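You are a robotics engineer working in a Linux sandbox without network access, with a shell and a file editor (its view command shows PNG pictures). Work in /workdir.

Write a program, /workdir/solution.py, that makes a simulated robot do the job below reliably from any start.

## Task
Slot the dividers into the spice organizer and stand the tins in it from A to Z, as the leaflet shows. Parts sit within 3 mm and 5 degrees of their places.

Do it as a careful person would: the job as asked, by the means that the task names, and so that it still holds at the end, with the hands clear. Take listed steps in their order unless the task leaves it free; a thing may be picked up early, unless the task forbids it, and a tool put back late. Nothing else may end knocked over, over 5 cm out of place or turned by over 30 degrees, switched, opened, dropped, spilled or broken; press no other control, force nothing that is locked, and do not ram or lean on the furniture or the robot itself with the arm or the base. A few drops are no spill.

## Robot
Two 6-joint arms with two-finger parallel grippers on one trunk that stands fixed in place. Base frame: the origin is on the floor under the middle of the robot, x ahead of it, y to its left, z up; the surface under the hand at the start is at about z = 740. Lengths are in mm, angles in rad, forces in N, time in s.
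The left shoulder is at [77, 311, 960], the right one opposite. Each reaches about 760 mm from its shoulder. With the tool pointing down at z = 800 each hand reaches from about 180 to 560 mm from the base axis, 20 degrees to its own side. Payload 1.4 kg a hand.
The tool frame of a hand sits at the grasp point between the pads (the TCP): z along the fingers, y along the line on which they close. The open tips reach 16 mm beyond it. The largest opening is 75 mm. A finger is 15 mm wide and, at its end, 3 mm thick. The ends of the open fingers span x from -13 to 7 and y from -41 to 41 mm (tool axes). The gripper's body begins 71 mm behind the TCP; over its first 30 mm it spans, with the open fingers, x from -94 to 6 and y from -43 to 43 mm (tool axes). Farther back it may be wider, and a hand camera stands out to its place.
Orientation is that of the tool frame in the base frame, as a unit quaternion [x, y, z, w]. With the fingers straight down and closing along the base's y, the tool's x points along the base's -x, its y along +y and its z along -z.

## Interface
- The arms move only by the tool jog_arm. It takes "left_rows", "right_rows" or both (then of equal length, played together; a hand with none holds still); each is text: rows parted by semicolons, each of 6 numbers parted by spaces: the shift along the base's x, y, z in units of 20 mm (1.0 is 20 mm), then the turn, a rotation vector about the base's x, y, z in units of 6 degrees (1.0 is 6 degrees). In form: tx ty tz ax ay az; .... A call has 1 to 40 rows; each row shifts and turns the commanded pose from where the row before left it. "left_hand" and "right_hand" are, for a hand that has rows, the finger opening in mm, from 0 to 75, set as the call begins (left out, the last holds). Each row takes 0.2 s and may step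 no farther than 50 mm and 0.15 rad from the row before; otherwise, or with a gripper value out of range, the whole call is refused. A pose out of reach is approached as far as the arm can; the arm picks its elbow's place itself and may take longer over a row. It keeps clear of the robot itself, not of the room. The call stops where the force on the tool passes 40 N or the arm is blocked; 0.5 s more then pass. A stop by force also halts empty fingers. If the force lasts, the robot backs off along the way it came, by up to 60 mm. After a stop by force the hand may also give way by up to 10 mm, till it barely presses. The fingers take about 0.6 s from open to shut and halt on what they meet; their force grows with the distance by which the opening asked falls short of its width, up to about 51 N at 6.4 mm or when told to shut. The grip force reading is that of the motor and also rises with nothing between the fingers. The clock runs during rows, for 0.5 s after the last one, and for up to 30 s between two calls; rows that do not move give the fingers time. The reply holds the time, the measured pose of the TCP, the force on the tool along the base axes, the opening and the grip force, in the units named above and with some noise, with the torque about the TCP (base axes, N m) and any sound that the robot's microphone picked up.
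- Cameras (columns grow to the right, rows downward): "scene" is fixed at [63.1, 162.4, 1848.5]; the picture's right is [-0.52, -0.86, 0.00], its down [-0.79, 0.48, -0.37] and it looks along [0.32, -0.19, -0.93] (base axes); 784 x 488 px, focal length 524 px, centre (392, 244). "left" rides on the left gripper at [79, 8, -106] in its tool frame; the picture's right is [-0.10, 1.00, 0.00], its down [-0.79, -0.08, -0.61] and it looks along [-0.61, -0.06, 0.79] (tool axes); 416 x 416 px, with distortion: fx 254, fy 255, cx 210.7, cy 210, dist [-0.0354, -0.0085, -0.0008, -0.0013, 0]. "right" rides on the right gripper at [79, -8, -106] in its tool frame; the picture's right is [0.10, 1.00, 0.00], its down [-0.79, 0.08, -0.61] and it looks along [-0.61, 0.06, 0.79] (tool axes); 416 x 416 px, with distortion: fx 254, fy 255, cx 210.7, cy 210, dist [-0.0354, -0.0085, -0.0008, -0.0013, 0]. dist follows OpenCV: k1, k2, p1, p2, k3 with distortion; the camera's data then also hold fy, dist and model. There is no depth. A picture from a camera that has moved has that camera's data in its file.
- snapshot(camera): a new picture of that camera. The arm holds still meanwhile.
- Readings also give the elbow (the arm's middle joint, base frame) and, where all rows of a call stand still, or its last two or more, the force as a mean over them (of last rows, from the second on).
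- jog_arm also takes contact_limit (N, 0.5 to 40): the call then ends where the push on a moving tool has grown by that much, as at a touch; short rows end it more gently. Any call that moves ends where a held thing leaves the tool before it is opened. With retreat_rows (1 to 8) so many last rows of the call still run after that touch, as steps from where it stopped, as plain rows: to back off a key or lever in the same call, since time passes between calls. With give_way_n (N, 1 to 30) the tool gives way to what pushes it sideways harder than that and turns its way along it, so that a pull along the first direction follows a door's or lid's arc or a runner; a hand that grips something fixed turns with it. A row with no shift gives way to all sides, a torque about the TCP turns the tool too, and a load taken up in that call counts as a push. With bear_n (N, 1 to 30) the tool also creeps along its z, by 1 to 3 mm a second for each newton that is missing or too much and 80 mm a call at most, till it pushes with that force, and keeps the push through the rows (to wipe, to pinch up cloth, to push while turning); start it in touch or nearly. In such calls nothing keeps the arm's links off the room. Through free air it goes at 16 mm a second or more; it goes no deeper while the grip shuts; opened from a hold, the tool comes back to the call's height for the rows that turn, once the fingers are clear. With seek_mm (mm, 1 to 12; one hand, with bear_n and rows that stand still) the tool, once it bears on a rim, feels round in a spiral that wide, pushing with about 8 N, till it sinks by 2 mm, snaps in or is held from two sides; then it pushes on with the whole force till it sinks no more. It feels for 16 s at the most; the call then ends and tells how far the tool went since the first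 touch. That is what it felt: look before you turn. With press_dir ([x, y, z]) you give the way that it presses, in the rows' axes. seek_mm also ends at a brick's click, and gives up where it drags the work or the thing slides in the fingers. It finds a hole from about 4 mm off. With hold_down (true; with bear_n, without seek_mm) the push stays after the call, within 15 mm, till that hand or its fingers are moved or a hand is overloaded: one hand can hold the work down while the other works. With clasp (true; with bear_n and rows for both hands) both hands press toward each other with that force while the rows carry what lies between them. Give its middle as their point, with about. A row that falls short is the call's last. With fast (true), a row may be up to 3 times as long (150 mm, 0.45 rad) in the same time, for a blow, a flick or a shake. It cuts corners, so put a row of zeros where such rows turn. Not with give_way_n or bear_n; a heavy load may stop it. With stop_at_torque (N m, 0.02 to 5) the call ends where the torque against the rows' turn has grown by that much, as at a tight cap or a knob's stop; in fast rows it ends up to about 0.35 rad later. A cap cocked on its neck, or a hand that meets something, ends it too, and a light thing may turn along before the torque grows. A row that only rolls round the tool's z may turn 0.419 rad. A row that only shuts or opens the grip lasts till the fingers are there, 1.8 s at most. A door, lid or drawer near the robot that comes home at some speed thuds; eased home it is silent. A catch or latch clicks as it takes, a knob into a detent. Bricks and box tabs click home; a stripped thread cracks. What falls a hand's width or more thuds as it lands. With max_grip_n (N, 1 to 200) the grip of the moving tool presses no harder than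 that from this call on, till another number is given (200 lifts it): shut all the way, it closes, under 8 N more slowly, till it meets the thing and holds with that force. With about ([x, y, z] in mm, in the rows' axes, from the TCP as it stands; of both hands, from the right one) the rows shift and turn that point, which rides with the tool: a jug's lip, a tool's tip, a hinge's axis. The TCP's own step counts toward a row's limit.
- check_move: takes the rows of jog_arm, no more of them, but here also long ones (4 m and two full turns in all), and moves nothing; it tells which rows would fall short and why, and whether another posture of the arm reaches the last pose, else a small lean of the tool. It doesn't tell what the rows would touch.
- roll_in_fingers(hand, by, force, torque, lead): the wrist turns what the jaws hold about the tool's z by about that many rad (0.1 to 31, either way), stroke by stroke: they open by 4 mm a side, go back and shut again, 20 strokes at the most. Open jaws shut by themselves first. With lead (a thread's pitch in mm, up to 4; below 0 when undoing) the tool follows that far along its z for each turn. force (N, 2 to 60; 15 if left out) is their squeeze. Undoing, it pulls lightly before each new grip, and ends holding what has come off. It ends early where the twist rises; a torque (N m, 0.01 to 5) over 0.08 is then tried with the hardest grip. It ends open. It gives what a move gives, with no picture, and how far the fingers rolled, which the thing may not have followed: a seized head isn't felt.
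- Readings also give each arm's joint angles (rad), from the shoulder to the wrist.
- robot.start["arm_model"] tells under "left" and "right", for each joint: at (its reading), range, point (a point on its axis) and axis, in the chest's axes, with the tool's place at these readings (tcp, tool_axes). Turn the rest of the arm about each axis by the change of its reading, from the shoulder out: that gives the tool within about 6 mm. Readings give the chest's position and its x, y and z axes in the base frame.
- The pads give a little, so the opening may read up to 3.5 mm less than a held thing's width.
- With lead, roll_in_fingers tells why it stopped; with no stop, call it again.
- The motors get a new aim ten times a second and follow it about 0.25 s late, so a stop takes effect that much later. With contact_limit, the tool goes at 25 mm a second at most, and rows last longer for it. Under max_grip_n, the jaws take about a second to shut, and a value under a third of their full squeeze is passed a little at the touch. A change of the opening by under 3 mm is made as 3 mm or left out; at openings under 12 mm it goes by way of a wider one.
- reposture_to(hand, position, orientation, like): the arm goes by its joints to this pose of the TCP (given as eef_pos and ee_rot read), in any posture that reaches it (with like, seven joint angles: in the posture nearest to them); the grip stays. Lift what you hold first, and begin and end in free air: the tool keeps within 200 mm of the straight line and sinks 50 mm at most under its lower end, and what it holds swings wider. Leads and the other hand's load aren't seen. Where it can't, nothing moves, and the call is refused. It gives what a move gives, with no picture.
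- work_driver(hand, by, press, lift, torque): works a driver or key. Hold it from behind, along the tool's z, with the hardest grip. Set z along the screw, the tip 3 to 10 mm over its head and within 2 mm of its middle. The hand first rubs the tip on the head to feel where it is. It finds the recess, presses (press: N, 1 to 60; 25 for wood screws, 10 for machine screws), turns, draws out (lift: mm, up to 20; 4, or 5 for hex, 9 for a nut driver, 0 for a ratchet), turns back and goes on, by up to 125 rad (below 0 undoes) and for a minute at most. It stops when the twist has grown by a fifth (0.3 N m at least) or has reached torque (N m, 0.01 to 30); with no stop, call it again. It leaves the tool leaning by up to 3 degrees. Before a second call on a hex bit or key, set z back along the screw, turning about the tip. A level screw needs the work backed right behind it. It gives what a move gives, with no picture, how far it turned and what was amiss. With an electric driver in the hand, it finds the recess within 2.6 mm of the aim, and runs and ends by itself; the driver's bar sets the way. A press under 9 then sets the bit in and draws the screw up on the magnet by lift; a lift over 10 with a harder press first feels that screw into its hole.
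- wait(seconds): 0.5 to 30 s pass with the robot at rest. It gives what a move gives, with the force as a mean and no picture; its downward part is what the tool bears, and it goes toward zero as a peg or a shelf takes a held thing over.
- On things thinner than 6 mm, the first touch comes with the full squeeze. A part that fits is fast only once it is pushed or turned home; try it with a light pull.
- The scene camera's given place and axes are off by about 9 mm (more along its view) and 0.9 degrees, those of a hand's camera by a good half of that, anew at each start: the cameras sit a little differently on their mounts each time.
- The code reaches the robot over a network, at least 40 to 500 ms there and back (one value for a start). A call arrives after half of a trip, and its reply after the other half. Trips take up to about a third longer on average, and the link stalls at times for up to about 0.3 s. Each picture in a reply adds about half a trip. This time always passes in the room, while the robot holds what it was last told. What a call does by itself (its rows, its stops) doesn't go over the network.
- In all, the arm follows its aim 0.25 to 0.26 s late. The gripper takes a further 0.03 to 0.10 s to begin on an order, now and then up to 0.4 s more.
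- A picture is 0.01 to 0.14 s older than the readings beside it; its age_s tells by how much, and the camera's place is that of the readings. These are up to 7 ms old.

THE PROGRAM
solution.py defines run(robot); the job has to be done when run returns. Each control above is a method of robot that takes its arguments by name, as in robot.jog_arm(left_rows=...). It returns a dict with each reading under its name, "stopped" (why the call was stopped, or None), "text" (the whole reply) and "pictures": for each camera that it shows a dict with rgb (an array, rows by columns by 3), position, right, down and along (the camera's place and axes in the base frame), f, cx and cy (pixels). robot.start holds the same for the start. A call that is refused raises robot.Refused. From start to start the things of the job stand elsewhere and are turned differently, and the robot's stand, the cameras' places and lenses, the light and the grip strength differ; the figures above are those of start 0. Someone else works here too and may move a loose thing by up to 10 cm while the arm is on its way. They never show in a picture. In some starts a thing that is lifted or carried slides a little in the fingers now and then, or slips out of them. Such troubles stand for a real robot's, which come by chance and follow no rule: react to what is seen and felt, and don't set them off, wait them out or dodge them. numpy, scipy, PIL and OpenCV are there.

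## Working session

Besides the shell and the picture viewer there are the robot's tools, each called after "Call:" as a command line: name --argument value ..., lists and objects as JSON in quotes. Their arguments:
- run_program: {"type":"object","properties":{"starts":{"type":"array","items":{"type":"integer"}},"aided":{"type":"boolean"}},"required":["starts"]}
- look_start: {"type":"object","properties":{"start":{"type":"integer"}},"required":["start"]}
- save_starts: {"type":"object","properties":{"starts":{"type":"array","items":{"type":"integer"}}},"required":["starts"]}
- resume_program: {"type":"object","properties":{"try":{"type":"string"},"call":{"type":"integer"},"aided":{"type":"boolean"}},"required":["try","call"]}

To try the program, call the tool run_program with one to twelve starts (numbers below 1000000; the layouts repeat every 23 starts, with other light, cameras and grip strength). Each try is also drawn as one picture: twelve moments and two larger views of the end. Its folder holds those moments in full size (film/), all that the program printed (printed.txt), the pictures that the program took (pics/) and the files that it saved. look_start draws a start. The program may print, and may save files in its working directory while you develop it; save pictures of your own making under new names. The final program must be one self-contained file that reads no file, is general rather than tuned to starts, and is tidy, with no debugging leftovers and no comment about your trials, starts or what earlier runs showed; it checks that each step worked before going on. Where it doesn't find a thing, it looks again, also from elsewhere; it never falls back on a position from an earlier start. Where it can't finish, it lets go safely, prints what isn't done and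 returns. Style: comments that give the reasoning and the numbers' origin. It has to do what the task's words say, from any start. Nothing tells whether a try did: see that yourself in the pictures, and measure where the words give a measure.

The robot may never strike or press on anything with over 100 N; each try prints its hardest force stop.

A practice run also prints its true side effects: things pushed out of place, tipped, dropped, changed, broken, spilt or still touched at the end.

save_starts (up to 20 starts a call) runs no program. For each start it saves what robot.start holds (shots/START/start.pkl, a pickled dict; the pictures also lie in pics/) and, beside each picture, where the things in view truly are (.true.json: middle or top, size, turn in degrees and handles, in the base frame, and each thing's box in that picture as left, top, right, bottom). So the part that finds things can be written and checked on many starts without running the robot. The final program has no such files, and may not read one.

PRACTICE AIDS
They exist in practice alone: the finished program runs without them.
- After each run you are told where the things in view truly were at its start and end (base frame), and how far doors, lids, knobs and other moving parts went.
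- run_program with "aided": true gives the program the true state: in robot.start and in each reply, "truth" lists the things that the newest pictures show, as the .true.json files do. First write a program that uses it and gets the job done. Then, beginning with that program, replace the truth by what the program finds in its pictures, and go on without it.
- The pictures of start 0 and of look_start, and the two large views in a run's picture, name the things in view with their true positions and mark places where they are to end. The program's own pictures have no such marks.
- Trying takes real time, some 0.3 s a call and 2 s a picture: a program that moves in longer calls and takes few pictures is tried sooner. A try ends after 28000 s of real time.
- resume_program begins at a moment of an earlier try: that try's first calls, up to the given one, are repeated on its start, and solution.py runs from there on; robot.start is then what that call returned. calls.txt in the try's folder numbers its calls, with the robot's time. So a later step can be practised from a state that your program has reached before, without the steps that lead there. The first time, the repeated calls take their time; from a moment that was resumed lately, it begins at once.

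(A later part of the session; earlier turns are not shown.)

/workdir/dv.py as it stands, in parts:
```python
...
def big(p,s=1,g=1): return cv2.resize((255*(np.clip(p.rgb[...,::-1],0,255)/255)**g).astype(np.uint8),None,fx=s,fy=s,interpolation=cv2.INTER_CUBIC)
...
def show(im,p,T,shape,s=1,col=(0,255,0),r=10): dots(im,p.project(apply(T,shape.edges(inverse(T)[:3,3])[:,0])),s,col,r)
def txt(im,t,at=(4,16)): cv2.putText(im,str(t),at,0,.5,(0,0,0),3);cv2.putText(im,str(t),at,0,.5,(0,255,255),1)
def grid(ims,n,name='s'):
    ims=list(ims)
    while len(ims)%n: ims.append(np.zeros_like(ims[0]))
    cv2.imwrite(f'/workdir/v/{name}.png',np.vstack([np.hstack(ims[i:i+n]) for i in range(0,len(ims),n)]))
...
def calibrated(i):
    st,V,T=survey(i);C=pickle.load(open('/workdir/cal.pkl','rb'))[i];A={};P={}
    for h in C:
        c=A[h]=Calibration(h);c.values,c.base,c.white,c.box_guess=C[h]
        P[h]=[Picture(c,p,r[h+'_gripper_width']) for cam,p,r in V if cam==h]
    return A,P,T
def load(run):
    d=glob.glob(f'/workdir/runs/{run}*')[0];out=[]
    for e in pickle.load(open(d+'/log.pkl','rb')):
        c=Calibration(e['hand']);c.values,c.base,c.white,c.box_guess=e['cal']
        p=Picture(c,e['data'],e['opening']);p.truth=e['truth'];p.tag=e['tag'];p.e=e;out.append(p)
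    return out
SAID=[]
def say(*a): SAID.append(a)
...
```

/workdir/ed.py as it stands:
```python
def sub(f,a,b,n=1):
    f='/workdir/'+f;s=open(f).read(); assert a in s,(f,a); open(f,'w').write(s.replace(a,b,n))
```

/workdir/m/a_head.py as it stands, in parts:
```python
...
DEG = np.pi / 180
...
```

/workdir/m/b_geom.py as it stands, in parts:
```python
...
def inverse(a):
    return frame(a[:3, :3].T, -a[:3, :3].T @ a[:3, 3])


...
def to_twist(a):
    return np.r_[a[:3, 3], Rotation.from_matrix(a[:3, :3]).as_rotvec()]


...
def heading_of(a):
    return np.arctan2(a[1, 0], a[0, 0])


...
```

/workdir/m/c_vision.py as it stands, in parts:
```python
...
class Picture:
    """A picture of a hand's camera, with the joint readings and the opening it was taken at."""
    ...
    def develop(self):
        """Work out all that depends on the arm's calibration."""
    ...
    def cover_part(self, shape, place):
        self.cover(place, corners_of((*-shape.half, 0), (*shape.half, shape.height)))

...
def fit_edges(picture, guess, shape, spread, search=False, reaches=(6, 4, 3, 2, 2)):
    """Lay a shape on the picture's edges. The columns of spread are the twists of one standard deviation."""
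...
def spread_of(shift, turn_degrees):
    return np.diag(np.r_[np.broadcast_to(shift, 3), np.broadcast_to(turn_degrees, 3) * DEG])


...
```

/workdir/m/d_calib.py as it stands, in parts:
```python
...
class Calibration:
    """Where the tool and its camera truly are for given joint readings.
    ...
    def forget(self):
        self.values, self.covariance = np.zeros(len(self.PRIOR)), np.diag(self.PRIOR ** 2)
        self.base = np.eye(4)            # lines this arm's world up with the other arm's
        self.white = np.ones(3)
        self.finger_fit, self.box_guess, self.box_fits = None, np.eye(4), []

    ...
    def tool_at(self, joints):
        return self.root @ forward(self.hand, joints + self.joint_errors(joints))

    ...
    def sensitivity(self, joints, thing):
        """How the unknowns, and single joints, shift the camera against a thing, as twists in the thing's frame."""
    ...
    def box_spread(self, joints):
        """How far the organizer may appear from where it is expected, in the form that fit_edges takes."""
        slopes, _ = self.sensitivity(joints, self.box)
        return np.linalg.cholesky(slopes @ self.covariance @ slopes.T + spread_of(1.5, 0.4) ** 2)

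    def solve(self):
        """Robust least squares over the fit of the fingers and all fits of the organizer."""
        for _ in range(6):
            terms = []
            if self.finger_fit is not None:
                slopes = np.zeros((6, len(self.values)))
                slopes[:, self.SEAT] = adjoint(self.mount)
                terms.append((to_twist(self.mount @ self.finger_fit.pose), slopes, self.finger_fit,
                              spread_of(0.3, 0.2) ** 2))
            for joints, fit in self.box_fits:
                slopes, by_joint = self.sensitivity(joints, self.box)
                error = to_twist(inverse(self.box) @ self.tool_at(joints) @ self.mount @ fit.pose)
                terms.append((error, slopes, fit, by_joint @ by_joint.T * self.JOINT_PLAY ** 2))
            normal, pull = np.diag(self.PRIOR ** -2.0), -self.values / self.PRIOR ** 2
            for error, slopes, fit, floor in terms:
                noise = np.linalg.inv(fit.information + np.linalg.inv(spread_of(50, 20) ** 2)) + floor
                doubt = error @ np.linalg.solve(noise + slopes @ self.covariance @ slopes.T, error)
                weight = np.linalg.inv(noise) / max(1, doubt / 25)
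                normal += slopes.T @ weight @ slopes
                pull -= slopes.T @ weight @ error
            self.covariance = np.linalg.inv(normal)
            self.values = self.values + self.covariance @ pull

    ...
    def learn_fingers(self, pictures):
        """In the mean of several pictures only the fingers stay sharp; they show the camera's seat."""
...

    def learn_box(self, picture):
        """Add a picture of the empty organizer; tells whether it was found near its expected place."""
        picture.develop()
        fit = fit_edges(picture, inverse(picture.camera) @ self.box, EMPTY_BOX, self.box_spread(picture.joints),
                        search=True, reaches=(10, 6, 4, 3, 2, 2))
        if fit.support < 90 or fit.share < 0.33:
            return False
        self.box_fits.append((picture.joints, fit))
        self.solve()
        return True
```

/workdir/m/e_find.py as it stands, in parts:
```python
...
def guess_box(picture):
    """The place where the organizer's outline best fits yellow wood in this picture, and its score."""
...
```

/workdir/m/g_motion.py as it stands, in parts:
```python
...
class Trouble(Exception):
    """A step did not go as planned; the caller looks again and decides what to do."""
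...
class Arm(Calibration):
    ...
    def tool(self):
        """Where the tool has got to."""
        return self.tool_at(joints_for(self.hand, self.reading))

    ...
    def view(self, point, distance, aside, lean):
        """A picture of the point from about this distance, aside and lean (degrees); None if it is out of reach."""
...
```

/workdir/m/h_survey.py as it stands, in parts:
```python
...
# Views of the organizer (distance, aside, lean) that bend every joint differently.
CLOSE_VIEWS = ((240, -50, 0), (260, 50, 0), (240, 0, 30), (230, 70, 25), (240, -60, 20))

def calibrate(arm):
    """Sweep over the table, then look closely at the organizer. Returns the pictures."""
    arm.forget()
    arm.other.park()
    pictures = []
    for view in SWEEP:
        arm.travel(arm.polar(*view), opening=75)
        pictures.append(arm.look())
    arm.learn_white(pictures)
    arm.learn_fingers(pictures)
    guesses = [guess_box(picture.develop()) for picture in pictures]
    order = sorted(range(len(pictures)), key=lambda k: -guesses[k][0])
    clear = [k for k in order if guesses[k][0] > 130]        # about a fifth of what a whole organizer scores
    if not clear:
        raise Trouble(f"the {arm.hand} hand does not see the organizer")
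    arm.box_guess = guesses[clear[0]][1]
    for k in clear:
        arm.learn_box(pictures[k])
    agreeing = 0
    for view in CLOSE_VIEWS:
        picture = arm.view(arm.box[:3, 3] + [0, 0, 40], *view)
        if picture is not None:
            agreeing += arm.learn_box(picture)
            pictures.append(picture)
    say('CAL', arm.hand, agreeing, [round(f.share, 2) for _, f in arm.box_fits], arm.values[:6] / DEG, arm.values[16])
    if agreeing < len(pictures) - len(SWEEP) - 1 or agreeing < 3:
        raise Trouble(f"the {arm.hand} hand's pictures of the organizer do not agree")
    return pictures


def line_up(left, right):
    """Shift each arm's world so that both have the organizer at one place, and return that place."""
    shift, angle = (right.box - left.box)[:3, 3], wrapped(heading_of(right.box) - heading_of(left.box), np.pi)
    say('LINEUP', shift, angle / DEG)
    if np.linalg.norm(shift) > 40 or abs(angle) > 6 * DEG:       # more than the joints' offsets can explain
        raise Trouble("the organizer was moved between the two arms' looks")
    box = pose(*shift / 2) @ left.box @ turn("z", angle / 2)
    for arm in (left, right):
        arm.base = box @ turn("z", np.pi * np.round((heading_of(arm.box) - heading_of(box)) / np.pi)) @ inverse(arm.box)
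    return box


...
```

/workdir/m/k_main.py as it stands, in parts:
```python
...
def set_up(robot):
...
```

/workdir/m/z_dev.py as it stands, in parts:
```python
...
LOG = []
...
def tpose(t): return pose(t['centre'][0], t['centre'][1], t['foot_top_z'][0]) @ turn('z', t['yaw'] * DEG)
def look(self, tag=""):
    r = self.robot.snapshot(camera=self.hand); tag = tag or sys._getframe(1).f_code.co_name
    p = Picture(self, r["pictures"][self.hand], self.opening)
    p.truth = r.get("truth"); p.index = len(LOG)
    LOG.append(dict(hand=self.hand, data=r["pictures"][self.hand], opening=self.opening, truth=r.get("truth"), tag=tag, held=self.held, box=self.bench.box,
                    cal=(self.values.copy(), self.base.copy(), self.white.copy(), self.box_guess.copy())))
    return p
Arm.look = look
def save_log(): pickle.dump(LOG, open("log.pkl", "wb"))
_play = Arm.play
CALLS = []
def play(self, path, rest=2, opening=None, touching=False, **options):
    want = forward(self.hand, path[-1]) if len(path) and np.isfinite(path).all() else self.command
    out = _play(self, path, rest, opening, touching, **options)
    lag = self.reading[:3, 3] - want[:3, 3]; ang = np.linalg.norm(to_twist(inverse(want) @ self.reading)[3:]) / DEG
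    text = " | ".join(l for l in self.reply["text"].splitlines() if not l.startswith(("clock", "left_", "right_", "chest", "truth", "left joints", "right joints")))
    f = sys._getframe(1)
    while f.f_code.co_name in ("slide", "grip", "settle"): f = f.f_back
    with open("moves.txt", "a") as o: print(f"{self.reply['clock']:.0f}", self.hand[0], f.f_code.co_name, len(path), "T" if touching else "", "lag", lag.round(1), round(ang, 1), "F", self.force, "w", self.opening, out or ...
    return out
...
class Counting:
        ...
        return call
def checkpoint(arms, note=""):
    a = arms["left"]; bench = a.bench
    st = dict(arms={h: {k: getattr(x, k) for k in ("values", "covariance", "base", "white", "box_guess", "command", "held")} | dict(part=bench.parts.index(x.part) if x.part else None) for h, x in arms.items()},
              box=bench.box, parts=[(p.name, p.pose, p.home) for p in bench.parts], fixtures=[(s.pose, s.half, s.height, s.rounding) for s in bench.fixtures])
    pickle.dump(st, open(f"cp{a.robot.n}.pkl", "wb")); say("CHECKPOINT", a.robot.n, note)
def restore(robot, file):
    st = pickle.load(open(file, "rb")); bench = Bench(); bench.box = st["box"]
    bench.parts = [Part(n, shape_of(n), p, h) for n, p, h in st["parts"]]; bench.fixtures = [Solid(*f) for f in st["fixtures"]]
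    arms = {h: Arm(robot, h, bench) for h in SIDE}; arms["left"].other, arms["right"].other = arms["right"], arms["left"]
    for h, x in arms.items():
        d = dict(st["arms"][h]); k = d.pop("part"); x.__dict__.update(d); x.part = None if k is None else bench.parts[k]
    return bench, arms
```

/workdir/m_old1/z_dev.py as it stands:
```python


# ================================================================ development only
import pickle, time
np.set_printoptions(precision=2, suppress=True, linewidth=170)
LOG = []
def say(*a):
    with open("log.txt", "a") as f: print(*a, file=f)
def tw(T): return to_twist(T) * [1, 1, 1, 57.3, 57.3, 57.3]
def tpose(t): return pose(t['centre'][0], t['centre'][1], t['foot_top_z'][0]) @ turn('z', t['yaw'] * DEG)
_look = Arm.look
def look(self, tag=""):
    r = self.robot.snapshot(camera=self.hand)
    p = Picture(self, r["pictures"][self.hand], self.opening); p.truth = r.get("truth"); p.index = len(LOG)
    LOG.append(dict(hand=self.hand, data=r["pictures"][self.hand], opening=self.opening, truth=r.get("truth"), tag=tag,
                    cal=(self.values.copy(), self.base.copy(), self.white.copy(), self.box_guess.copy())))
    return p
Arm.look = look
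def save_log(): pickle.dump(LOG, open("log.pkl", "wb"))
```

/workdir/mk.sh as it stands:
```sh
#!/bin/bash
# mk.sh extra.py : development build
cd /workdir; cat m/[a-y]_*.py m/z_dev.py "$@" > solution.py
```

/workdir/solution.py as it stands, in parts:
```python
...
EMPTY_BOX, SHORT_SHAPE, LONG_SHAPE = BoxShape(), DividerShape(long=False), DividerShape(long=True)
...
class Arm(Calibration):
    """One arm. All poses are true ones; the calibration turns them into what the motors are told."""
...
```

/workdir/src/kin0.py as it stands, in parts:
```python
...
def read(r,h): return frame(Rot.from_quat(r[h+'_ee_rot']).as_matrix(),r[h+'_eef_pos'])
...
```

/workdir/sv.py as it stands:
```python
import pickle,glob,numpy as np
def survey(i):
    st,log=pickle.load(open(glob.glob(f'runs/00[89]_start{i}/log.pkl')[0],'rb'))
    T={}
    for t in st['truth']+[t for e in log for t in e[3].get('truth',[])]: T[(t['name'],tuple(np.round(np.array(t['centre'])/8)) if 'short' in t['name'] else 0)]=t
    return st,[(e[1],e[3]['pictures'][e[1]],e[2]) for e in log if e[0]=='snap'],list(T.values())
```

```bash
cd /workdir && python3 - <<'E'
s=open('m/z_dev.py').read()
a=s.index('def look(');b=s.index('def save_log')
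s=s[:a]+'''def look(self, tag=""):
    r = self.robot.snapshot(camera=self.hand); f = sys._getframe(1); tag = f.f_code.co_name + "<" + f.f_back.f_code.co_name
    p = Picture(self, r["pictures"][self.hand], self.opening)
    if self.part is not None: p.cover_part(self.part.shape, p.tool @ self.held)
    p.truth = r.get("truth"); p.index = len(LOG); b = self.bench
    LOG.append(dict(hand=self.hand, data=r["pictures"][self.hand], opening=self.opening, truth=r.get("truth"), tag=tag, held=self.held, part=self.part and b.parts.index(self.part), box=b.box, leaflet=b.leaflet,
                    parts=[(q.pose, q.lost, q.home) for q in b.parts], cal=(self.values.copy(), self.base.copy(), self.white.copy(), self.box_guess.copy())))
    return p
Arm.look = look
'''+s[b:]
s=s.replace('''    out = _play(self, path, rest, opening, touching, **options)
''','''    try: out = _play(self, path, rest, opening, touching, **options)
    except Trouble as e:
        say('!! at call', self.robot.n, 'z', self.tool[:3, 3], e, '|', self.reply['stopped'], '|', [l for l in self.reply['text'].splitlines() if 'sound' in l or 'thud' in l]); raise
    if out: say('!! stop', self.robot.n, out[:150])
''')
s=s.replace('print(f"{self.reply[\'clock\']:.0f}", self.hand[0]','print(f"#{self.robot.n} {self.reply[\'clock\']:.0f}", self.hand[0]')
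s=s[:s.index('def checkpoint')]+'''def checkpoint(arms, note=""):
    a = arms[0]; bench = a.bench
    st = dict(arms=[{k: getattr(x, k) for k in ("values", "covariance", "base", "white", "box_guess", "command", "held")} | dict(part=bench.parts.index(x.part) if x.part else None) for x in arms],
              box=bench.box, leaflet=bench.leaflet, bare=bench.bare, parts=[(p.pose, p.lost, p.home) for p in bench.parts])
    pickle.dump(st, open(f"cp{a.robot.n}.pkl", "wb")); say("CHECKPOINT", a.robot.n, note, 'pic', len(LOG), 't', round(max(x.reply['clock'] for x in arms)))
def restore(robot, file):
    st = pickle.load(open(file, "rb")); arms, bench = set_up(robot); bench.box, bench.leaflet, bench.bare = st["box"], st["leaflet"], st["bare"]
    for p, v in zip(bench.parts, st["parts"]): p.pose, p.lost, p.home = v
    for x, d in zip(arms, st["arms"]):
        d = dict(d); k = d.pop("part"); x.__dict__.update(d); x.part = None if k is None else bench.parts[k]
    return arms, bench
_run = run
def run(robot):
    try: main(Counting(robot))
    except Trouble as e: say('TROUBLE FINAL', e)
    finally: save_log()
def main(robot): _run(robot)
'''
open('m/z_dev.py','w').write(s)
s=open('dv.py').read()
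s=s.replace("SAID=[]","def checkpoint(*a): pass\nSAID=[]")
open('dv.py','w').write(s)
E
cat > lg.sh <<'E'
#!/bin/bash
# lg.sh RUN [pattern]: condensed log
for d in /workdir/runs/$1*; do echo "== $d"; grep -E "${2:-CAL|LINEUP|plate|PLAN|RESULT|TROUBLE|Error|!!}" $d/log.txt | cut -c1-190; grep -A12 Traceback $d/printed.txt | cut -c1-200; done
E
./mk.sh; python3 -c "import solution"
```

```text
(no output)
```

Call:
run_program --starts '[0]' --aided true

```text
start 0: the program ran to its end; ended at 52 s after 24 calls; force stops 0; side effects: none; picture: runs/029_start0/film.png
truly, at the start (base frame, mm): spice organizer middle [408.0, -143.0, 764.0], turned 99.0 degrees; short divider middle [307.0, -440.0, 764.0], turned -90.0 degrees; short divider middle [343.0, -440.0, 764.0], turned -90.0 degrees; short divider middle [379.0, -440.0, 764.0], turned -90.0 degrees; short divider middle [415.0, -440.0, 764.0], turned -90.0 degrees; short divider middle [451.0, -440.0, 764.0], turned -90.0 degrees; long divider middle [449.0, -548.0, 764.0], turned 0.0 degrees; anise tin middle [682.0, 105.0, 775.0], turned 100.0 degrees; basil tin middle [567.0, 232.0, 779.0], turned -173.0 degrees; chili tin middle [563.0, -414.0, 779.0], turned 144.0 degrees; dill tin middle [417.0, 188.0, 779.0], turned 39.0 degrees; fennel tin middle [564.0, -478.0, 779.0], turned -171.0 degrees; ginger tin middle [312.0, 164.0, 779.0], turned -142.0 degrees; mace tin middle [572.0, -181.0, 775.0], turned -56.0 degrees; nutmeg tin middle [584.0, -336.0, 775.0], turned 97.0 degrees; oregano tin middle [566.0, 397.0, 775.0], turned 159.0 degrees
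truly, at the end (base frame, mm): spice organizer middle [408.0, -143.0, 764.0], turned 99.0 degrees; short divider middle [307.0, -440.0, 764.0], turned -90.0 degrees; short divider middle [343.0, -440.0, 764.0], turned -90.0 degrees; short divider middle [379.0, -440.0, 764.0], turned -90.0 degrees; short divider middle [415.0, -440.0, 764.0], turned -90.0 degrees; short divider middle [451.0, -440.0, 764.0], turned -90.0 degrees; long divider middle [449.0, -548.0, 764.0], turned 0.0 degrees; anise tin middle [682.0, 105.0, 775.0], turned 100.0 degrees; basil tin middle [567.0, 232.0, 779.0], turned -173.0 degrees; chili tin middle [563.0, -414.0, 779.0], turned 144.0 degrees; dill tin middle [417.0, 188.0, 779.0], turned 39.0 degrees; fennel tin middle [564.0, -478.0, 779.0], turned -171.0 degrees; mace tin middle [572.0, -181.0, 775.0], turned -56.0 degrees; nutmeg tin middle [584.0, -336.0, 775.0], turned 97.0 degrees; oregano tin middle [566.0, 397.0, 775.0], turned 159.0 degrees; pepper tin middle [721.0, 281.0, 775.0], turned 160.0 degrees
```

```bash
cd /workdir && cat runs/029_start0/log.txt; cat runs/029_start0/moves.txt | cut -c1-140; cat > t41.py <<'E'
from dv import *
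P=load(sys.argv[1]);ims=[]
for k in eval(sys.argv[2]):
    p=P[k];im=big(p,g=.8);c=p.arm
    B=c.box if p.e['box'] is None else p.e['box']
    show(im,p,inverse(p.camera)@B,EMPTY_BOX);txt(im,f'{k} {p.tag}');ims.append(im)
grid(ims,4)
E
python3 t41.py 029 'range(12)'
```

```text
CAL left 2 [np.float64(0.44), np.float64(0.4), np.float64(0.49), np.float64(0.56)] [-0.04 -0.36 -0.97  0.28  1.78 -0.69] 0.391443420210533
TROUBLE FINAL the left hand's pictures of the organizer do not agree
#1 3 l travel 8  lag [-0.4 -0.1 -0.7] 0.2 F [ 0.8  0.5 -0.2] w 75.0  
#3 7 l travel 15  lag [ 1.1 -0.7  0.5] 0.0 F [ 0.8 -0.1 -0.1] w 75.0  
#5 10 l travel 8  lag [-2.   1.1  0.9] 0.4 F [-1.4  0.5 -0.8] w 75.0  
#7 13 l travel 6  lag [ 2.5 -0.9 -0.8] 0.2 F [-2.8  1.7 -1.4] w 75.0  
#9 16 l travel 10  lag [-1.3  0.1  0.4] 0.4 F [ 2.1 -0.5  0.9] w 75.0  
#11 20 l travel 10  lag [ 0.   1.5 -0.1] 0.2 F [ 1.8 -0.4  1.1] w 75.0  
#13 22 l travel 6  lag [ 0.2 -1.4 -2.1] 0.2 F [2.1 0.8 0.9] w 75.0  
#15 31 l travel 29  lag [0.5 1.4 2.7] 0.4 F [ 0.6 -0.8  0. ] w 75.0  
#17 36 l travel 21  lag [-0.4 -0.8 -2.4] 0.5 F [ 2.4 -4.1  0.2] w 75.0  
#19 40 l travel 13  lag [0.5 0.6 0.7] 0.7 F [ 0.4 -2.8 -0.1] w 75.0  
#21 45 l travel 15  lag [-0.2 -0.7  2.1] 0.6 F [-1.4  3.4 -0.1] w 75.0  
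#23 52 l travel 26  lag [-0.5  0.8 -2. ] 0.4 F [ 1.7 -2.3 -0.1] w 75.0  
```

View /workdir/v/s.png

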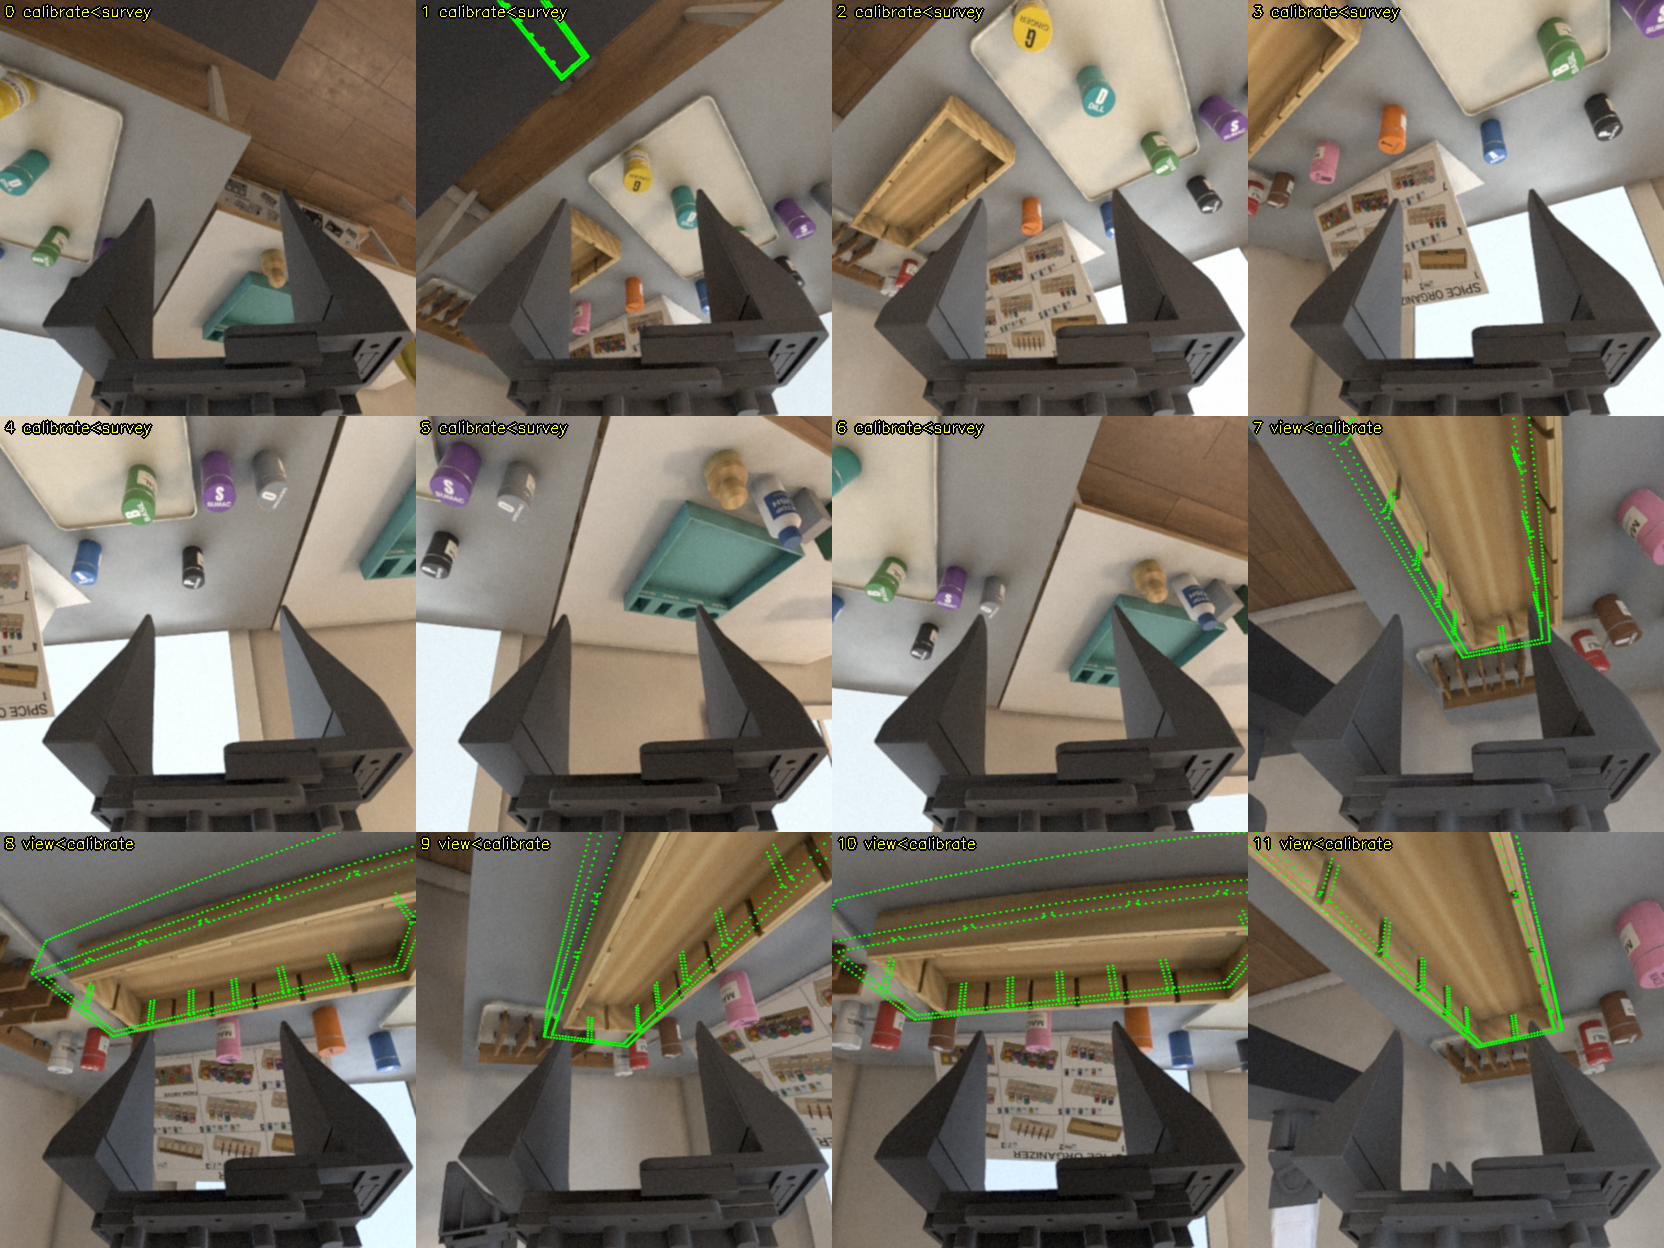

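```bash
cd /workdir && cat > t42.py <<'E'
from dv import *
P=load('029');c=Calibration('left');c.white=P[-1].arm.white
for p in P: p.arm=c
c.learn_fingers(P[:7]);print(c.finger_fit.share,c.values[c.SEAT])
G=[guess_box(p.develop()) for p in P];print([(round(g[0]),g[1][:2,3],round(heading_of(g[1])/DEG)) for g in G if g[1] is not None])
c.box_guess=G[2][1];ims=[]
for k in (2,1,3,7,8,9,10,11):
    p=P[k].develop();fit=fit_edges(p,inverse(p.camera)@c.box,EMPTY_BOX,c.box_spread(p.joints),search=True,reaches=(10,6,4,3,2,2))
    ok=c.learn_box(p);print(k,ok,round(fit.share,2),round(fit.support),c.values[:6]/DEG,c.values[16:19],c.box[:2,3])
    im=big(p,g=.8);show(im,p,fit.pose,EMPTY_BOX);txt(im,k);ims.append(im)
grid(ims,4)
print(pickle.load(open('runs/028_start0/log.pkl','rb'))[30]['cal'][0][:6]/DEG, [e['cal'][0][:6]/DEG for e in pickle.load(open('runs/028_start0/log.pkl','rb')) if e['hand']=='left'][-1])
E
python3 t42.py; grep cal runs/028_start0/log.txt | head -12
```

```text
0.8775949285970746 [-1.95 -5.47 -3.5   0.   -0.   -0.01]
[(169, array([183., 206.]), 92), (315, array([171.,  92.]), 92), (846, array([ 405., -142.]), 100), (341, array([ 405., -142.]), 100), (75, array([423., 320.]), 84), (75, array([687., 182.]), 164), (77, array([663.,  50.]), 164), (680, array([ 405., -172.]), 100), (744, array([ 411., -154.]), 100), (749, array([ 417., -184.]), 100), (685, array([ 417., -154.]), 100), (803, array([ 405., -196.]), 100)]
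2 True 0.44 332 [ 0.14 -0.22 -0.13  4.71 -1.47  1.12] [ 3.89  6.05 30.05] [ 374.36 -141.26]
1 False 0.37 73 [ 0.14 -0.22 -0.13  4.71 -1.47  1.12] [ 3.89  6.05 30.05] [ 374.36 -141.26]
3 True 0.4 113 [ 0.21 -0.33 -0.53  4.49 -1.34 -0.75] [ 5.65  6.61 36.62] [ 367.79 -141.85]
7 False 0.28 133 [ 0.21 -0.33 -0.53  4.49 -1.34 -0.75] [ 5.65  6.61 36.62] [ 367.79 -141.85]
8 False 0.32 210 [ 0.21 -0.33 -0.53  4.49 -1.34 -0.75] [ 5.65  6.61 36.62] [ 367.79 -141.85]
9 False 0.13 69 [ 0.21 -0.33 -0.53  4.49 -1.34 -0.75] [ 5.65  6.61 36.62] [ 367.79 -141.85]
10 True 0.49 297 [-0.04  0.68 -1.15  0.51  1.78  0.15] [  4.19  -1.37 -10.53] [ 415.61 -141.52]
11 True 0.56 300 [-0.04 -0.36 -0.97  0.28  1.78 -0.69] [  0.39  -0.42 -11.1 ] [ 416.   -140.49]
[ 0.04 -2.    0.78 -2.46 -0.8  -0.28] [-0.03 -0.73 -0.18 -0.81  2.   -0.71]
cal True 0.3412551963419946
cal True 0.575477872237451
cal True 0.5013186146866121
cal True 0.5487312570097951
cal True 0.4694257628433698
cal True 0.5484462358525313
cal True 0.5950937225482885
cal True 0.604452176004717
cal True 0.4963726883428172
cal True 0.6083581617315923
```

View /workdir/v/s.png

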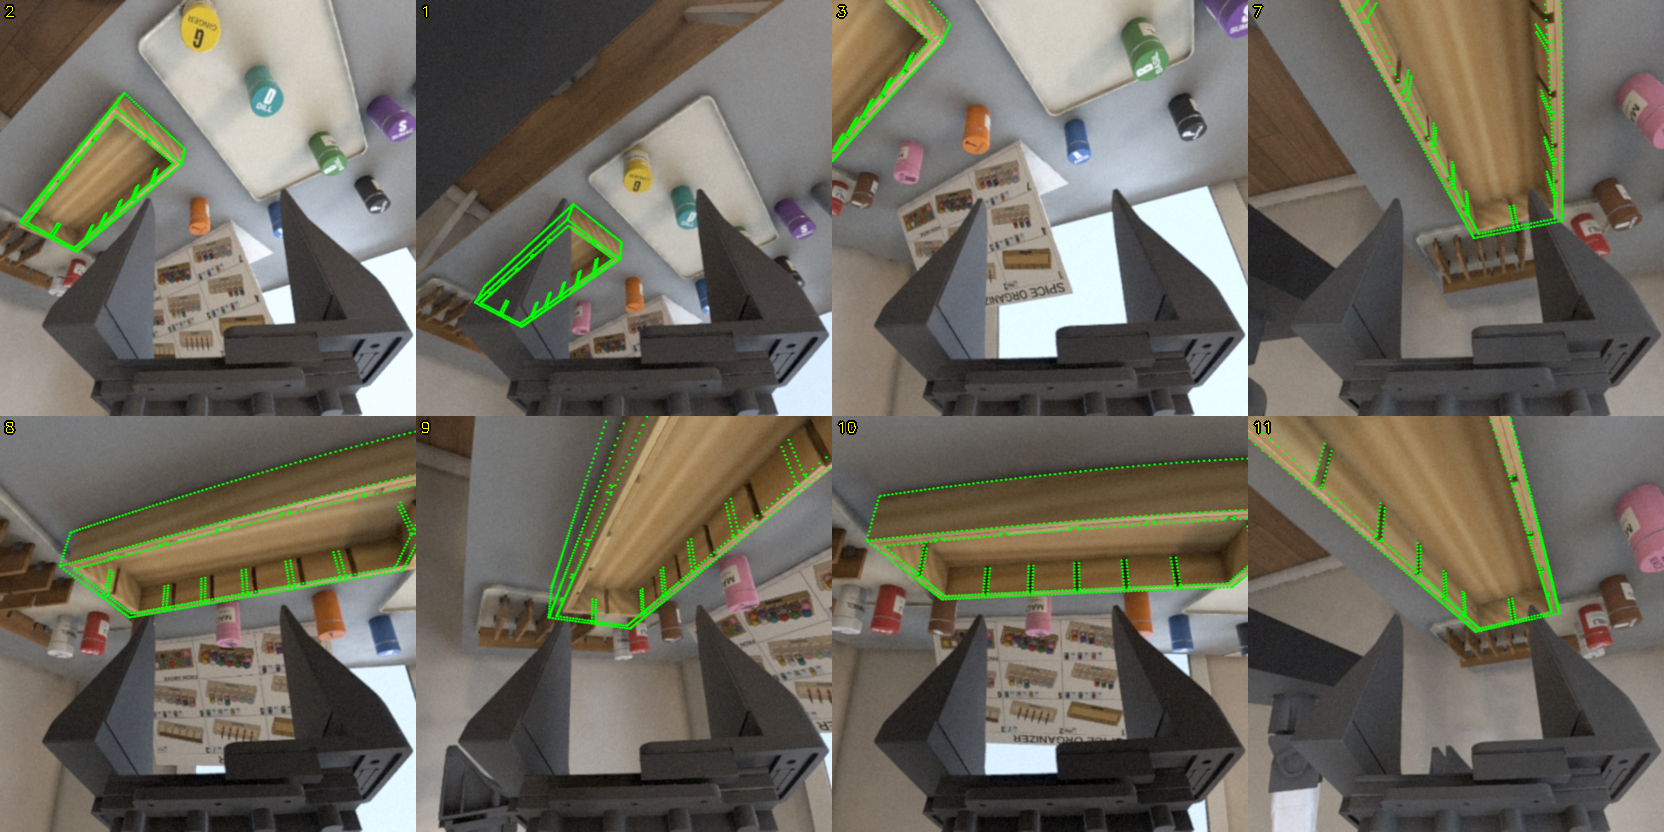

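```bash
cd /workdir && python3 - <<'E'
from ed import sub
s=open('m/d_calib.py').read()
s=s[:s.index('    def learn_box')]+'''    def fit_box(self, picture, search):
        spread = self.box_spread(picture.joints) if search else spread_of(0.4, 0.1)
        return fit_edges(picture, inverse(picture.develop().camera) @ self.box, EMPTY_BOX, spread, search,
                         reaches=(10, 6, 4, 3, 2, 2) if search else (3, 2))

    def learn_box(self, close, distant):
        """Learn from pictures of the empty organizer. Returns the share of its edges that each close one confirms.

        A single picture may fit a wrong pose well and mislead the others. So each close one gets its turn
        to come first, and each picture is fitted once more against what the others say.
        """
        prior, outcomes = (self.values, self.covariance), []
        for first in range(len(close)):
            (self.values, self.covariance), self.box_fits = prior, {}
            for picture in 2 * (close[first:] + close[:first] + distant):
                if self.box_fits.pop(picture, None):
                    self.solve()
                fit = self.fit_box(picture, search=True)
                if fit.support > 90 and fit.share > 0.33:
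                    self.box_fits[picture] = fit
                    self.solve()
            outcomes.append(([self.fit_box(picture, search=False).share for picture in close], self.values, self.covariance))
            say('  cal', first, np.round(outcomes[-1][0], 2), len(self.box_fits), self.values[:6] / DEG)
            if min(outcomes[-1][0]) > 0.42:
                break
        shares, self.values, self.covariance = max(outcomes, key=lambda outcome: sum(outcome[0]))
        return np.array(shares)
'''
s=s.replace("None, np.eye(4), []","None, np.eye(4), {}")
s=s.replace('''            for joints, fit in self.box_fits:
                slopes, by_joint = self.sensitivity(joints, self.box)
                error = to_twist(inverse(self.box) @ self.tool_at(joints) @ self.mount @ fit.pose)''','''            for picture, fit in self.box_fits.items():
                slopes, by_joint = self.sensitivity(picture.joints, self.box)
                error = to_twist(inverse(self.box) @ self.tool_at(picture.joints) @ self.mount @ fit.pose)''')
open('m/d_calib.py','w').write(s)
s=open('m/h_survey.py').read()
a=s.index('    guesses = [guess_box');b=s.index('def line_up')
s=s[:a]+'''    scores, guesses = zip(*[guess_box(picture.develop()) for picture in pictures])
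    distant = [picture for picture, score in zip(pictures, scores) if score > 250]      # a whole organizer scores 800
    if not distant:
        raise Trouble(f"the {arm.hand} hand does not see the organizer")
    arm.box_guess = guesses[np.argmax(scores)]
    close = [arm.view(arm.box[:3, 3] + [0, 0, 40], *view) for view in CLOSE_VIEWS]
    close = [picture for picture in close if picture is not None]
    if len(close) < 4 or np.sort(arm.learn_box(close, distant))[1] < 0.3:
        raise Trouble(f"the {arm.hand} hand's pictures of the organizer do not agree")
    say('CAL', arm.hand, np.round([f.share for f in arm.box_fits.values()], 2), arm.values[:6] / DEG, round(arm.values[16], 1))
    return pictures + close


'''+s[b:]
s=s.replace("CLOSE_VIEWS = ((240, -50, 0), (260, 50, 0), (240, 0, 30), (230, 70, 25), (240, -60, 20))","CLOSE_VIEWS = ((260, 50, 0), (230, 70, 25), (240, 0, 30), (240, -60, 20), (240, -50, 0))")
open('m/h_survey.py','w').write(s)
E
cat > t42.py <<'E'
from dv import *
P=load('029');c=Calibration('left');c.white=P[-1].arm.white
for p in P: p.arm=c
c.learn_fingers(P[:7])
G=[guess_box(p.develop()) for p in P];c.box_guess=G[2][1]
for cl in ([P[k] for k in (8,10,9,11,7)],P[7:],[P[k] for k in (9,7,11,10,8)]):
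    v=c.values,c.covariance;t0=time.time();c.learn_box(cl,P[1:4]);print(time.time()-t0,*SAID,sep='\n');SAID.clear();c.values,c.covariance=v
A,P,T=calibrated(23);print(len(P['left']),len(P['right']))
E
python3 t42.py
```

```text
2.358217239379883
('  cal', 0, array([0.57, 0.5 , 0.53, 0.56, 0.46]), 8, array([-0.05, -0.81,  0.  , -0.72,  1.99, -0.49]))
2.402088165283203
('  cal', 0, array([0.46, 0.57, 0.53, 0.5 , 0.56]), 8, array([-0.05, -0.81,  0.  , -0.72,  1.99, -0.49]))
2.6853325366973877
('  cal', 0, array([0.53, 0.46, 0.56, 0.5 , 0.57]), 8, array([-0.05, -0.81,  0.01, -0.73,  2.  , -0.49]))
7 7
```

```bash
cd /workdir && ./mk.sh
```

```text
(no output)
```

Call:
run_program --starts '[0]' --aided true

```text
start 0: the program ran to its end; ended at 767 s after 436 calls; force stops 0; side effects: spices long on the floor; picture: runs/030_start0/film.png
truly, at the start (base frame, mm): spice organizer middle [408.0, -143.0, 764.0], turned 99.0 degrees; short divider middle [307.0, -440.0, 764.0], turned -90.0 degrees; short divider middle [343.0, -440.0, 764.0], turned -90.0 degrees; short divider middle [379.0, -440.0, 764.0], turned -90.0 degrees; short divider middle [415.0, -440.0, 764.0], turned -90.0 degrees; short divider middle [451.0, -440.0, 764.0], turned -90.0 degrees; long divider middle [449.0, -548.0, 764.0], turned 0.0 degrees; anise tin middle [682.0, 105.0, 775.0], turned 100.0 degrees; basil tin middle [567.0, 232.0, 779.0], turned -173.0 degrees; chili tin middle [563.0, -414.0, 779.0], turned 144.0 degrees; dill tin middle [417.0, 188.0, 779.0], turned 39.0 degrees; fennel tin middle [564.0, -478.0, 779.0], turned -171.0 degrees; ginger tin middle [312.0, 164.0, 779.0], turned -142.0 degrees; mace tin middle [572.0, -181.0, 775.0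], turned -56.0 degrees; nutmeg tin middle [584.0, -336.0, 775.0], turned 97.0 degrees; oregano tin middle [566.0, 397.0, 775.0], turned 159.0 degrees
truly, at the end (base frame, mm): spice organizer middle [408.0, -142.0, 764.0], turned 99.0 degrees; short divider middle [307.0, -440.0, 764.0], turned -90.0 degrees; short divider middle [392.0, -33.0, 769.0], turned 9.0 degrees; short divider middle [400.0, -88.0, 769.0], turned 8.0 degrees; short divider middle [409.0, -142.0, 769.0], turned 9.0 degrees; short divider middle [417.0, -196.0, 769.0], turned 9.0 degrees; long divider middle [59.0, -265.0, 2.0], turned -163.0 degrees; anise tin middle [682.0, 105.0, 775.0], turned 100.0 degrees; basil tin middle [567.0, 232.0, 779.0], turned -173.0 degrees; chili tin middle [563.0, -414.0, 779.0], turned 144.0 degrees; dill tin middle [417.0, 188.0, 779.0], turned 39.0 degrees; fennel tin middle [564.0, -478.0, 779.0], turned -171.0 degrees; ginger tin middle [312.0, 164.0, 779.0], turned -142.0 degrees; mace tin middle [572.0, -181.0, 775.0], turned -56.0 degrees; nutmeg tin middle [584.0, -336.0, 775.0], turned 97.0 degrees; oregano tin middle [566.0, 397.0, 775.0], turned 159.0 degrees
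the short divider does not go in; looking again
the short divider does not go in; looking again
the short divider does not go in; looking again
the short divider does not go in; looking again
the organizer is not where it was; looking again
the short divider slipped out of the fingers; looking again
neither arm can bring the short divider to its place; looking again
neither arm can bring the short divider to its place; looking again
neither arm can bring the short divider to its place; looking again
neither arm can bring the short divider to its place; looking again
```

```bash
cd /workdir; ./lg.sh 030 "CAL|LINEUP|plate|PLAN|RESULT|TROUBLE|Error|!!|SEEN|bar"
```

```text
== /workdir/runs/030_start0
CAL left [0.62 0.48 0.56 0.52 0.45 0.5  0.43 0.48] [-0.05 -0.82  0.15 -0.74  2.03 -0.44] 0.3
CAL right [0.54 0.49 0.58 0.59 0.61 0.58 0.56 0.66 0.58] [ 0.04 -1.81  0.77 -2.42 -0.88 -0.23] 1.9
LINEUP [-1.19 -7.51  0.  ] -0.474026424248349
plate -4.737542404249042
  SEEN chili tin [ 570.51 -414.1   741.55] vote 0.58 other 0.0 
  SEEN ginger tin [318.53 166.17 741.8 ] vote 0.69 other 0.02 
  SEEN sumac tin [563.84 335.64 741.7 ] vote 0.57 other 0.01 
  SEEN basil tin [572.7  236.08 741.71] vote 0.76 other 0.03 
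  SEEN dill tin [423.55 191.07 741.6 ] vote 0.59 other 0.02 
  SEEN mace tin [ 575.04 -178.32  741.45] vote 0.58 other 0.01 
  SEEN fennel tin [ 570.56 -477.03  742.16] vote 0.56 other 0.05 
  SEEN anise tin [684.67 106.5  742.  ] vote 0.37 other 0.01 
  SEEN nutmeg tin [ 587.28 -333.15  742.02] vote 0.34 other 0.05 
  SEEN turmeric tin [575.25 -22.62 741.58] vote 0.48 other 0.03 
  SEEN pepper tin [721.07 286.95 742.24] vote 0.29 other 0.04 
  SEEN oregano tin [566.34 403.88 742.03] vote 0.21 other 0.02 
  bar 0.77 0.53 [ 455.82 -547.64  743.77] 0
  bar 0.27 0.19 [ 350.82 -429.75  744.1 ] 91
  bar 0.71 0.36 [ 314.61 -440.7   744.29] 91
  bar 0.68 0.61 [ 386.74 -439.23  744.18] 91
  bar 0.65 0.37 [ 456.99 -437.    744.08] 91
  bar 0.63 0.71 [ 422.01 -438.83  744.02] 91
  bar 0.25 0.01 [ 190.02 -442.51  744.  ] 62
  bar 0.23 0.19 [ 311.86 -363.89  743.89] 95
  bar 0.21 0.05 [207.27 363.14 744.  ] 55
  SEEN long divider [ 455.82 -547.64  743.77] vote 0.77 other 0.0 
  SEEN short divider [ 314.61 -440.7   744.29] vote 0.71 other 0.71 
  SEEN short divider [ 386.74 -439.23  744.18] vote 0.68 other 0.68 
  SEEN short divider [ 456.99 -437.    744.08] vote 0.65 other 0.65 
  SEEN short divider [ 422.01 -438.83  744.02] vote 0.63 other 0.63 
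  bar 0.8 0.53 [ 455.83 -547.74  743.58] 0
  bar 0.3 0.26 [ 314.41 -528.8   744.38] 91
  bar 0.84 0.65 [ 385.23 -438.89  744.01] 90
  bar 0.82 0.57 [ 349.15 -438.92  744.29] 90
  bar 0.76 0.7 [ 421.22 -438.73  743.86] 90
  bar 0.72 0.65 [ 457.21 -438.77  743.62] 90
  bar 0.33 0.07 [ 187.37 -442.56  744.  ] 65
  bar 0.24 0.1 [ 346.25 -500.1   743.87] 84
  bar 0.24 0.14 [ 344.99 -363.87  743.85] 96
  SEEN long divider [ 455.83 -547.74  743.58] vote 0.8 other 0.0 
  SEEN short divider [ 385.23 -438.89  744.01] vote 0.84 other 0.84 
  SEEN short divider [ 349.15 -438.92  744.29] vote 0.82 other 0.82 
  SEEN short divider [ 421.22 -438.73  743.86] vote 0.76 other 0.76 
  SEEN short divider [ 457.21 -438.77  743.62] vote 0.72 other 0.72 
PLAN short divider right lean 5 x 0.0 cost 0.7 True [ 349.15 -438.92]
RESULT short divider 0 True
PLAN short divider right lean 5 x 0.0 cost 0.7 True [ 385.23 -438.89]
RESULT short divider 0 True
PLAN short divider right lean 5 x 0.0 cost 0.7 True [ 421.22 -438.73]
RESULT short divider 0 True
PLAN short divider right lean 5 x 0.0 cost 0.7 True [ 457.21 -438.77]
RESULT short divider 0 True
  bar 0.12 0.11 [ 695.79 -346.53  743.37] 167
  bar 0.11 0.07 [ 499.28 -307.06  743.49] 167
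  bar 0.26 0.17 [590.96  -8.75 743.87] 53
  bar 0.2 0.14 [ 755.99 -326.77  744.26] 165
  bar 0.18 0.15 [612.3  -10.68 743.91] 7
  bar 0.13 0.18 [540.98 -28.13 743.82] -1
  bar 0.1 0.13 [ 753.51 -299.67  744.54] 174
  bar 0.42 0.22 [207.82  23.13 743.97] 79
  bar 0.33 0.02 [229.11 -56.81 744.18] 85
  bar 0.8 0.1 [ 239.82 -176.6   744.17] 90
  bar 0.72 0.08 [ 198.26 -109.32  744.02] 80
  bar 0.35 0.06 [ 598.76 -329.88  743.94] 165
  bar 0.31 0.0 [ 197.11 -182.52  743.99] 96
  bar 0.3 0.12 [ 242.27 -101.95  744.06] 86
  bar 0.29 0.04 [183.46  13.34 744.02] 76
  bar 0.28 0.02 [ 245.94 -248.29  744.07] 103
  bar 0.42 0.0 [205.  25. 744.] 77
  bar 0.33 0.0 [227.5 -57.5 744. ] 84
  bar 0.8 0.0 [ 237.5 -175.   744. ] 89
  bar 0.72 0.0 [ 200. -110.  744.] 79
  bar 0.35 0.06 [ 597.67 -334.36  743.98] 165
  bar 0.31 0.0 [ 197.5 -182.5  744. ] 96
  bar 0.3 0.0 [ 242.5 -102.5  744. ] 83
  bar 0.29 0.17 [582.47 -20.6  743.32] 12
  bar 0.29 0.0 [182.5  12.5 744. ] 76
  bar 0.34 0.04 [205.    25.   743.93] 77
  bar 0.27 0.04 [227.5 -25.  744. ] 81
  bar 0.35 0.15 [242.31 -72.8  744.  ] 86
  bar 0.34 0.05 [172.85 -14.85 744.  ] 83
  bar 0.32 0.06 [ 235.77 -167.54  744.  ] 89
  bar 0.3 0.05 [ 195.22 -107.54  743.99] 79
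  bar 0.29 0.13 [564.78 -20.35 744.38] 4
  bar 0.27 0.07 [ 598.02 -333.4   743.98] 165
  bar 0.18 0.11 [195.   52.5 744. ] 62
  bar 0.34 0.04 [205.    25.   743.93] 77
  bar 0.27 0.04 [227.5 -25.  744. ] 81
  bar 0.58 0.3 [ 568.01 -545.8   744.87] 176
  bar 0.35 0.15 [242.31 -72.8  744.  ] 86
  bar 0.34 0.05 [172.85 -14.85 744.  ] 83
  bar 0.32 0.06 [ 235.77 -167.54  744.  ] 89
  bar 0.3 0.05 [ 195.22 -107.54  743.99] 79
  bar 0.23 0.13 [565.93 -21.91 744.18] 7
  bar 0.2 0.15 [ 580.41 -331.38  744.32] 149
  SEEN short divider [ 568.01 -545.8   744.87] vote 0.44 other 0.0 
PLAN short divider right lean 25 x 0.0 cost 2.4 True [ 568.01 -545.8 ]
RESULT short divider 0 False
RESULT short divider 1 False
RESULT short divider 2 False
RESULT short divider 3 False
TROUBLE the short divider does not go in
PLAN short divider right lean 35 x 0.0 cost 1.2 True [ 561.7  -544.57]
RESULT short divider 0 False
RESULT short divider 1 False
RESULT short divider 2 False
RESULT short divider 3 False
TROUBLE the short divider does not go in
PLAN short divider right lean 45 x 15.0 cost 4.8 True [ 561.7  -544.57]
RESULT short divider 0 False
RESULT short divider 1 False
RESULT short divider 2 False
RESULT short divider 3 False
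TROUBLE the short divider does not go in
PLAN short divider right lean 40 x 28.0 cost 8.3 True [ 561.7  -544.57]
RESULT short divider 0 False
RESULT short divider 1 False
RESULT short divider 2 False
RESULT short divider 3 False
TROUBLE the short divider does not go in
PLAN short divider right lean 40 x 28.0 cost 8.3 True [ 561.7  -544.57]
RESULT short divider 0 False
RESULT short divider 1 False
RESULT short divider 2 False
TROUBLE the organizer is not where it was
!! at call 420 z [ 243.42 -172.78  966.36] the short divider slipped out of the fingers | stopped in row 9 (right hand): the held thing left the tool; the commanded pose is now the measured 
TROUBLE the short divider slipped out of the fingers
  bar 0.32 0.0 [ 312.65 -432.37  744.02] 93
  bar 0.2 0.16 [ 214.29 -131.04  743.99] 90
  bar 0.34 0.02 [207.5 265.  744. ] 82
  bar 0.31 0.02 [235.   277.59 744.01] 89
  bar 0.28 0.32 [457.   -24.08 745.09] 97
  bar 0.2 0.31 [233.16 103.12 744.02] 81
  bar 0.19 0.22 [ 478.88 -173.17  744.95] 99
  bar 0.18 0.15 [ 233.62 -122.71  744.21] 89
  bar 0.16 0.01 [574.91 -27.51 744.  ] 7
  SEEN short divider [457.   -24.08 745.09] vote 0.24 other 0.0 248
TROUBLE neither arm can bring the short divider to its place
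TROUBLE neither arm can bring the short divider to its place
TROUBLE neither arm can bring the short divider to its place
TROUBLE neither arm can bring the short divider to its place
TROUBLE FINAL the short divider could not be brought to its place
```

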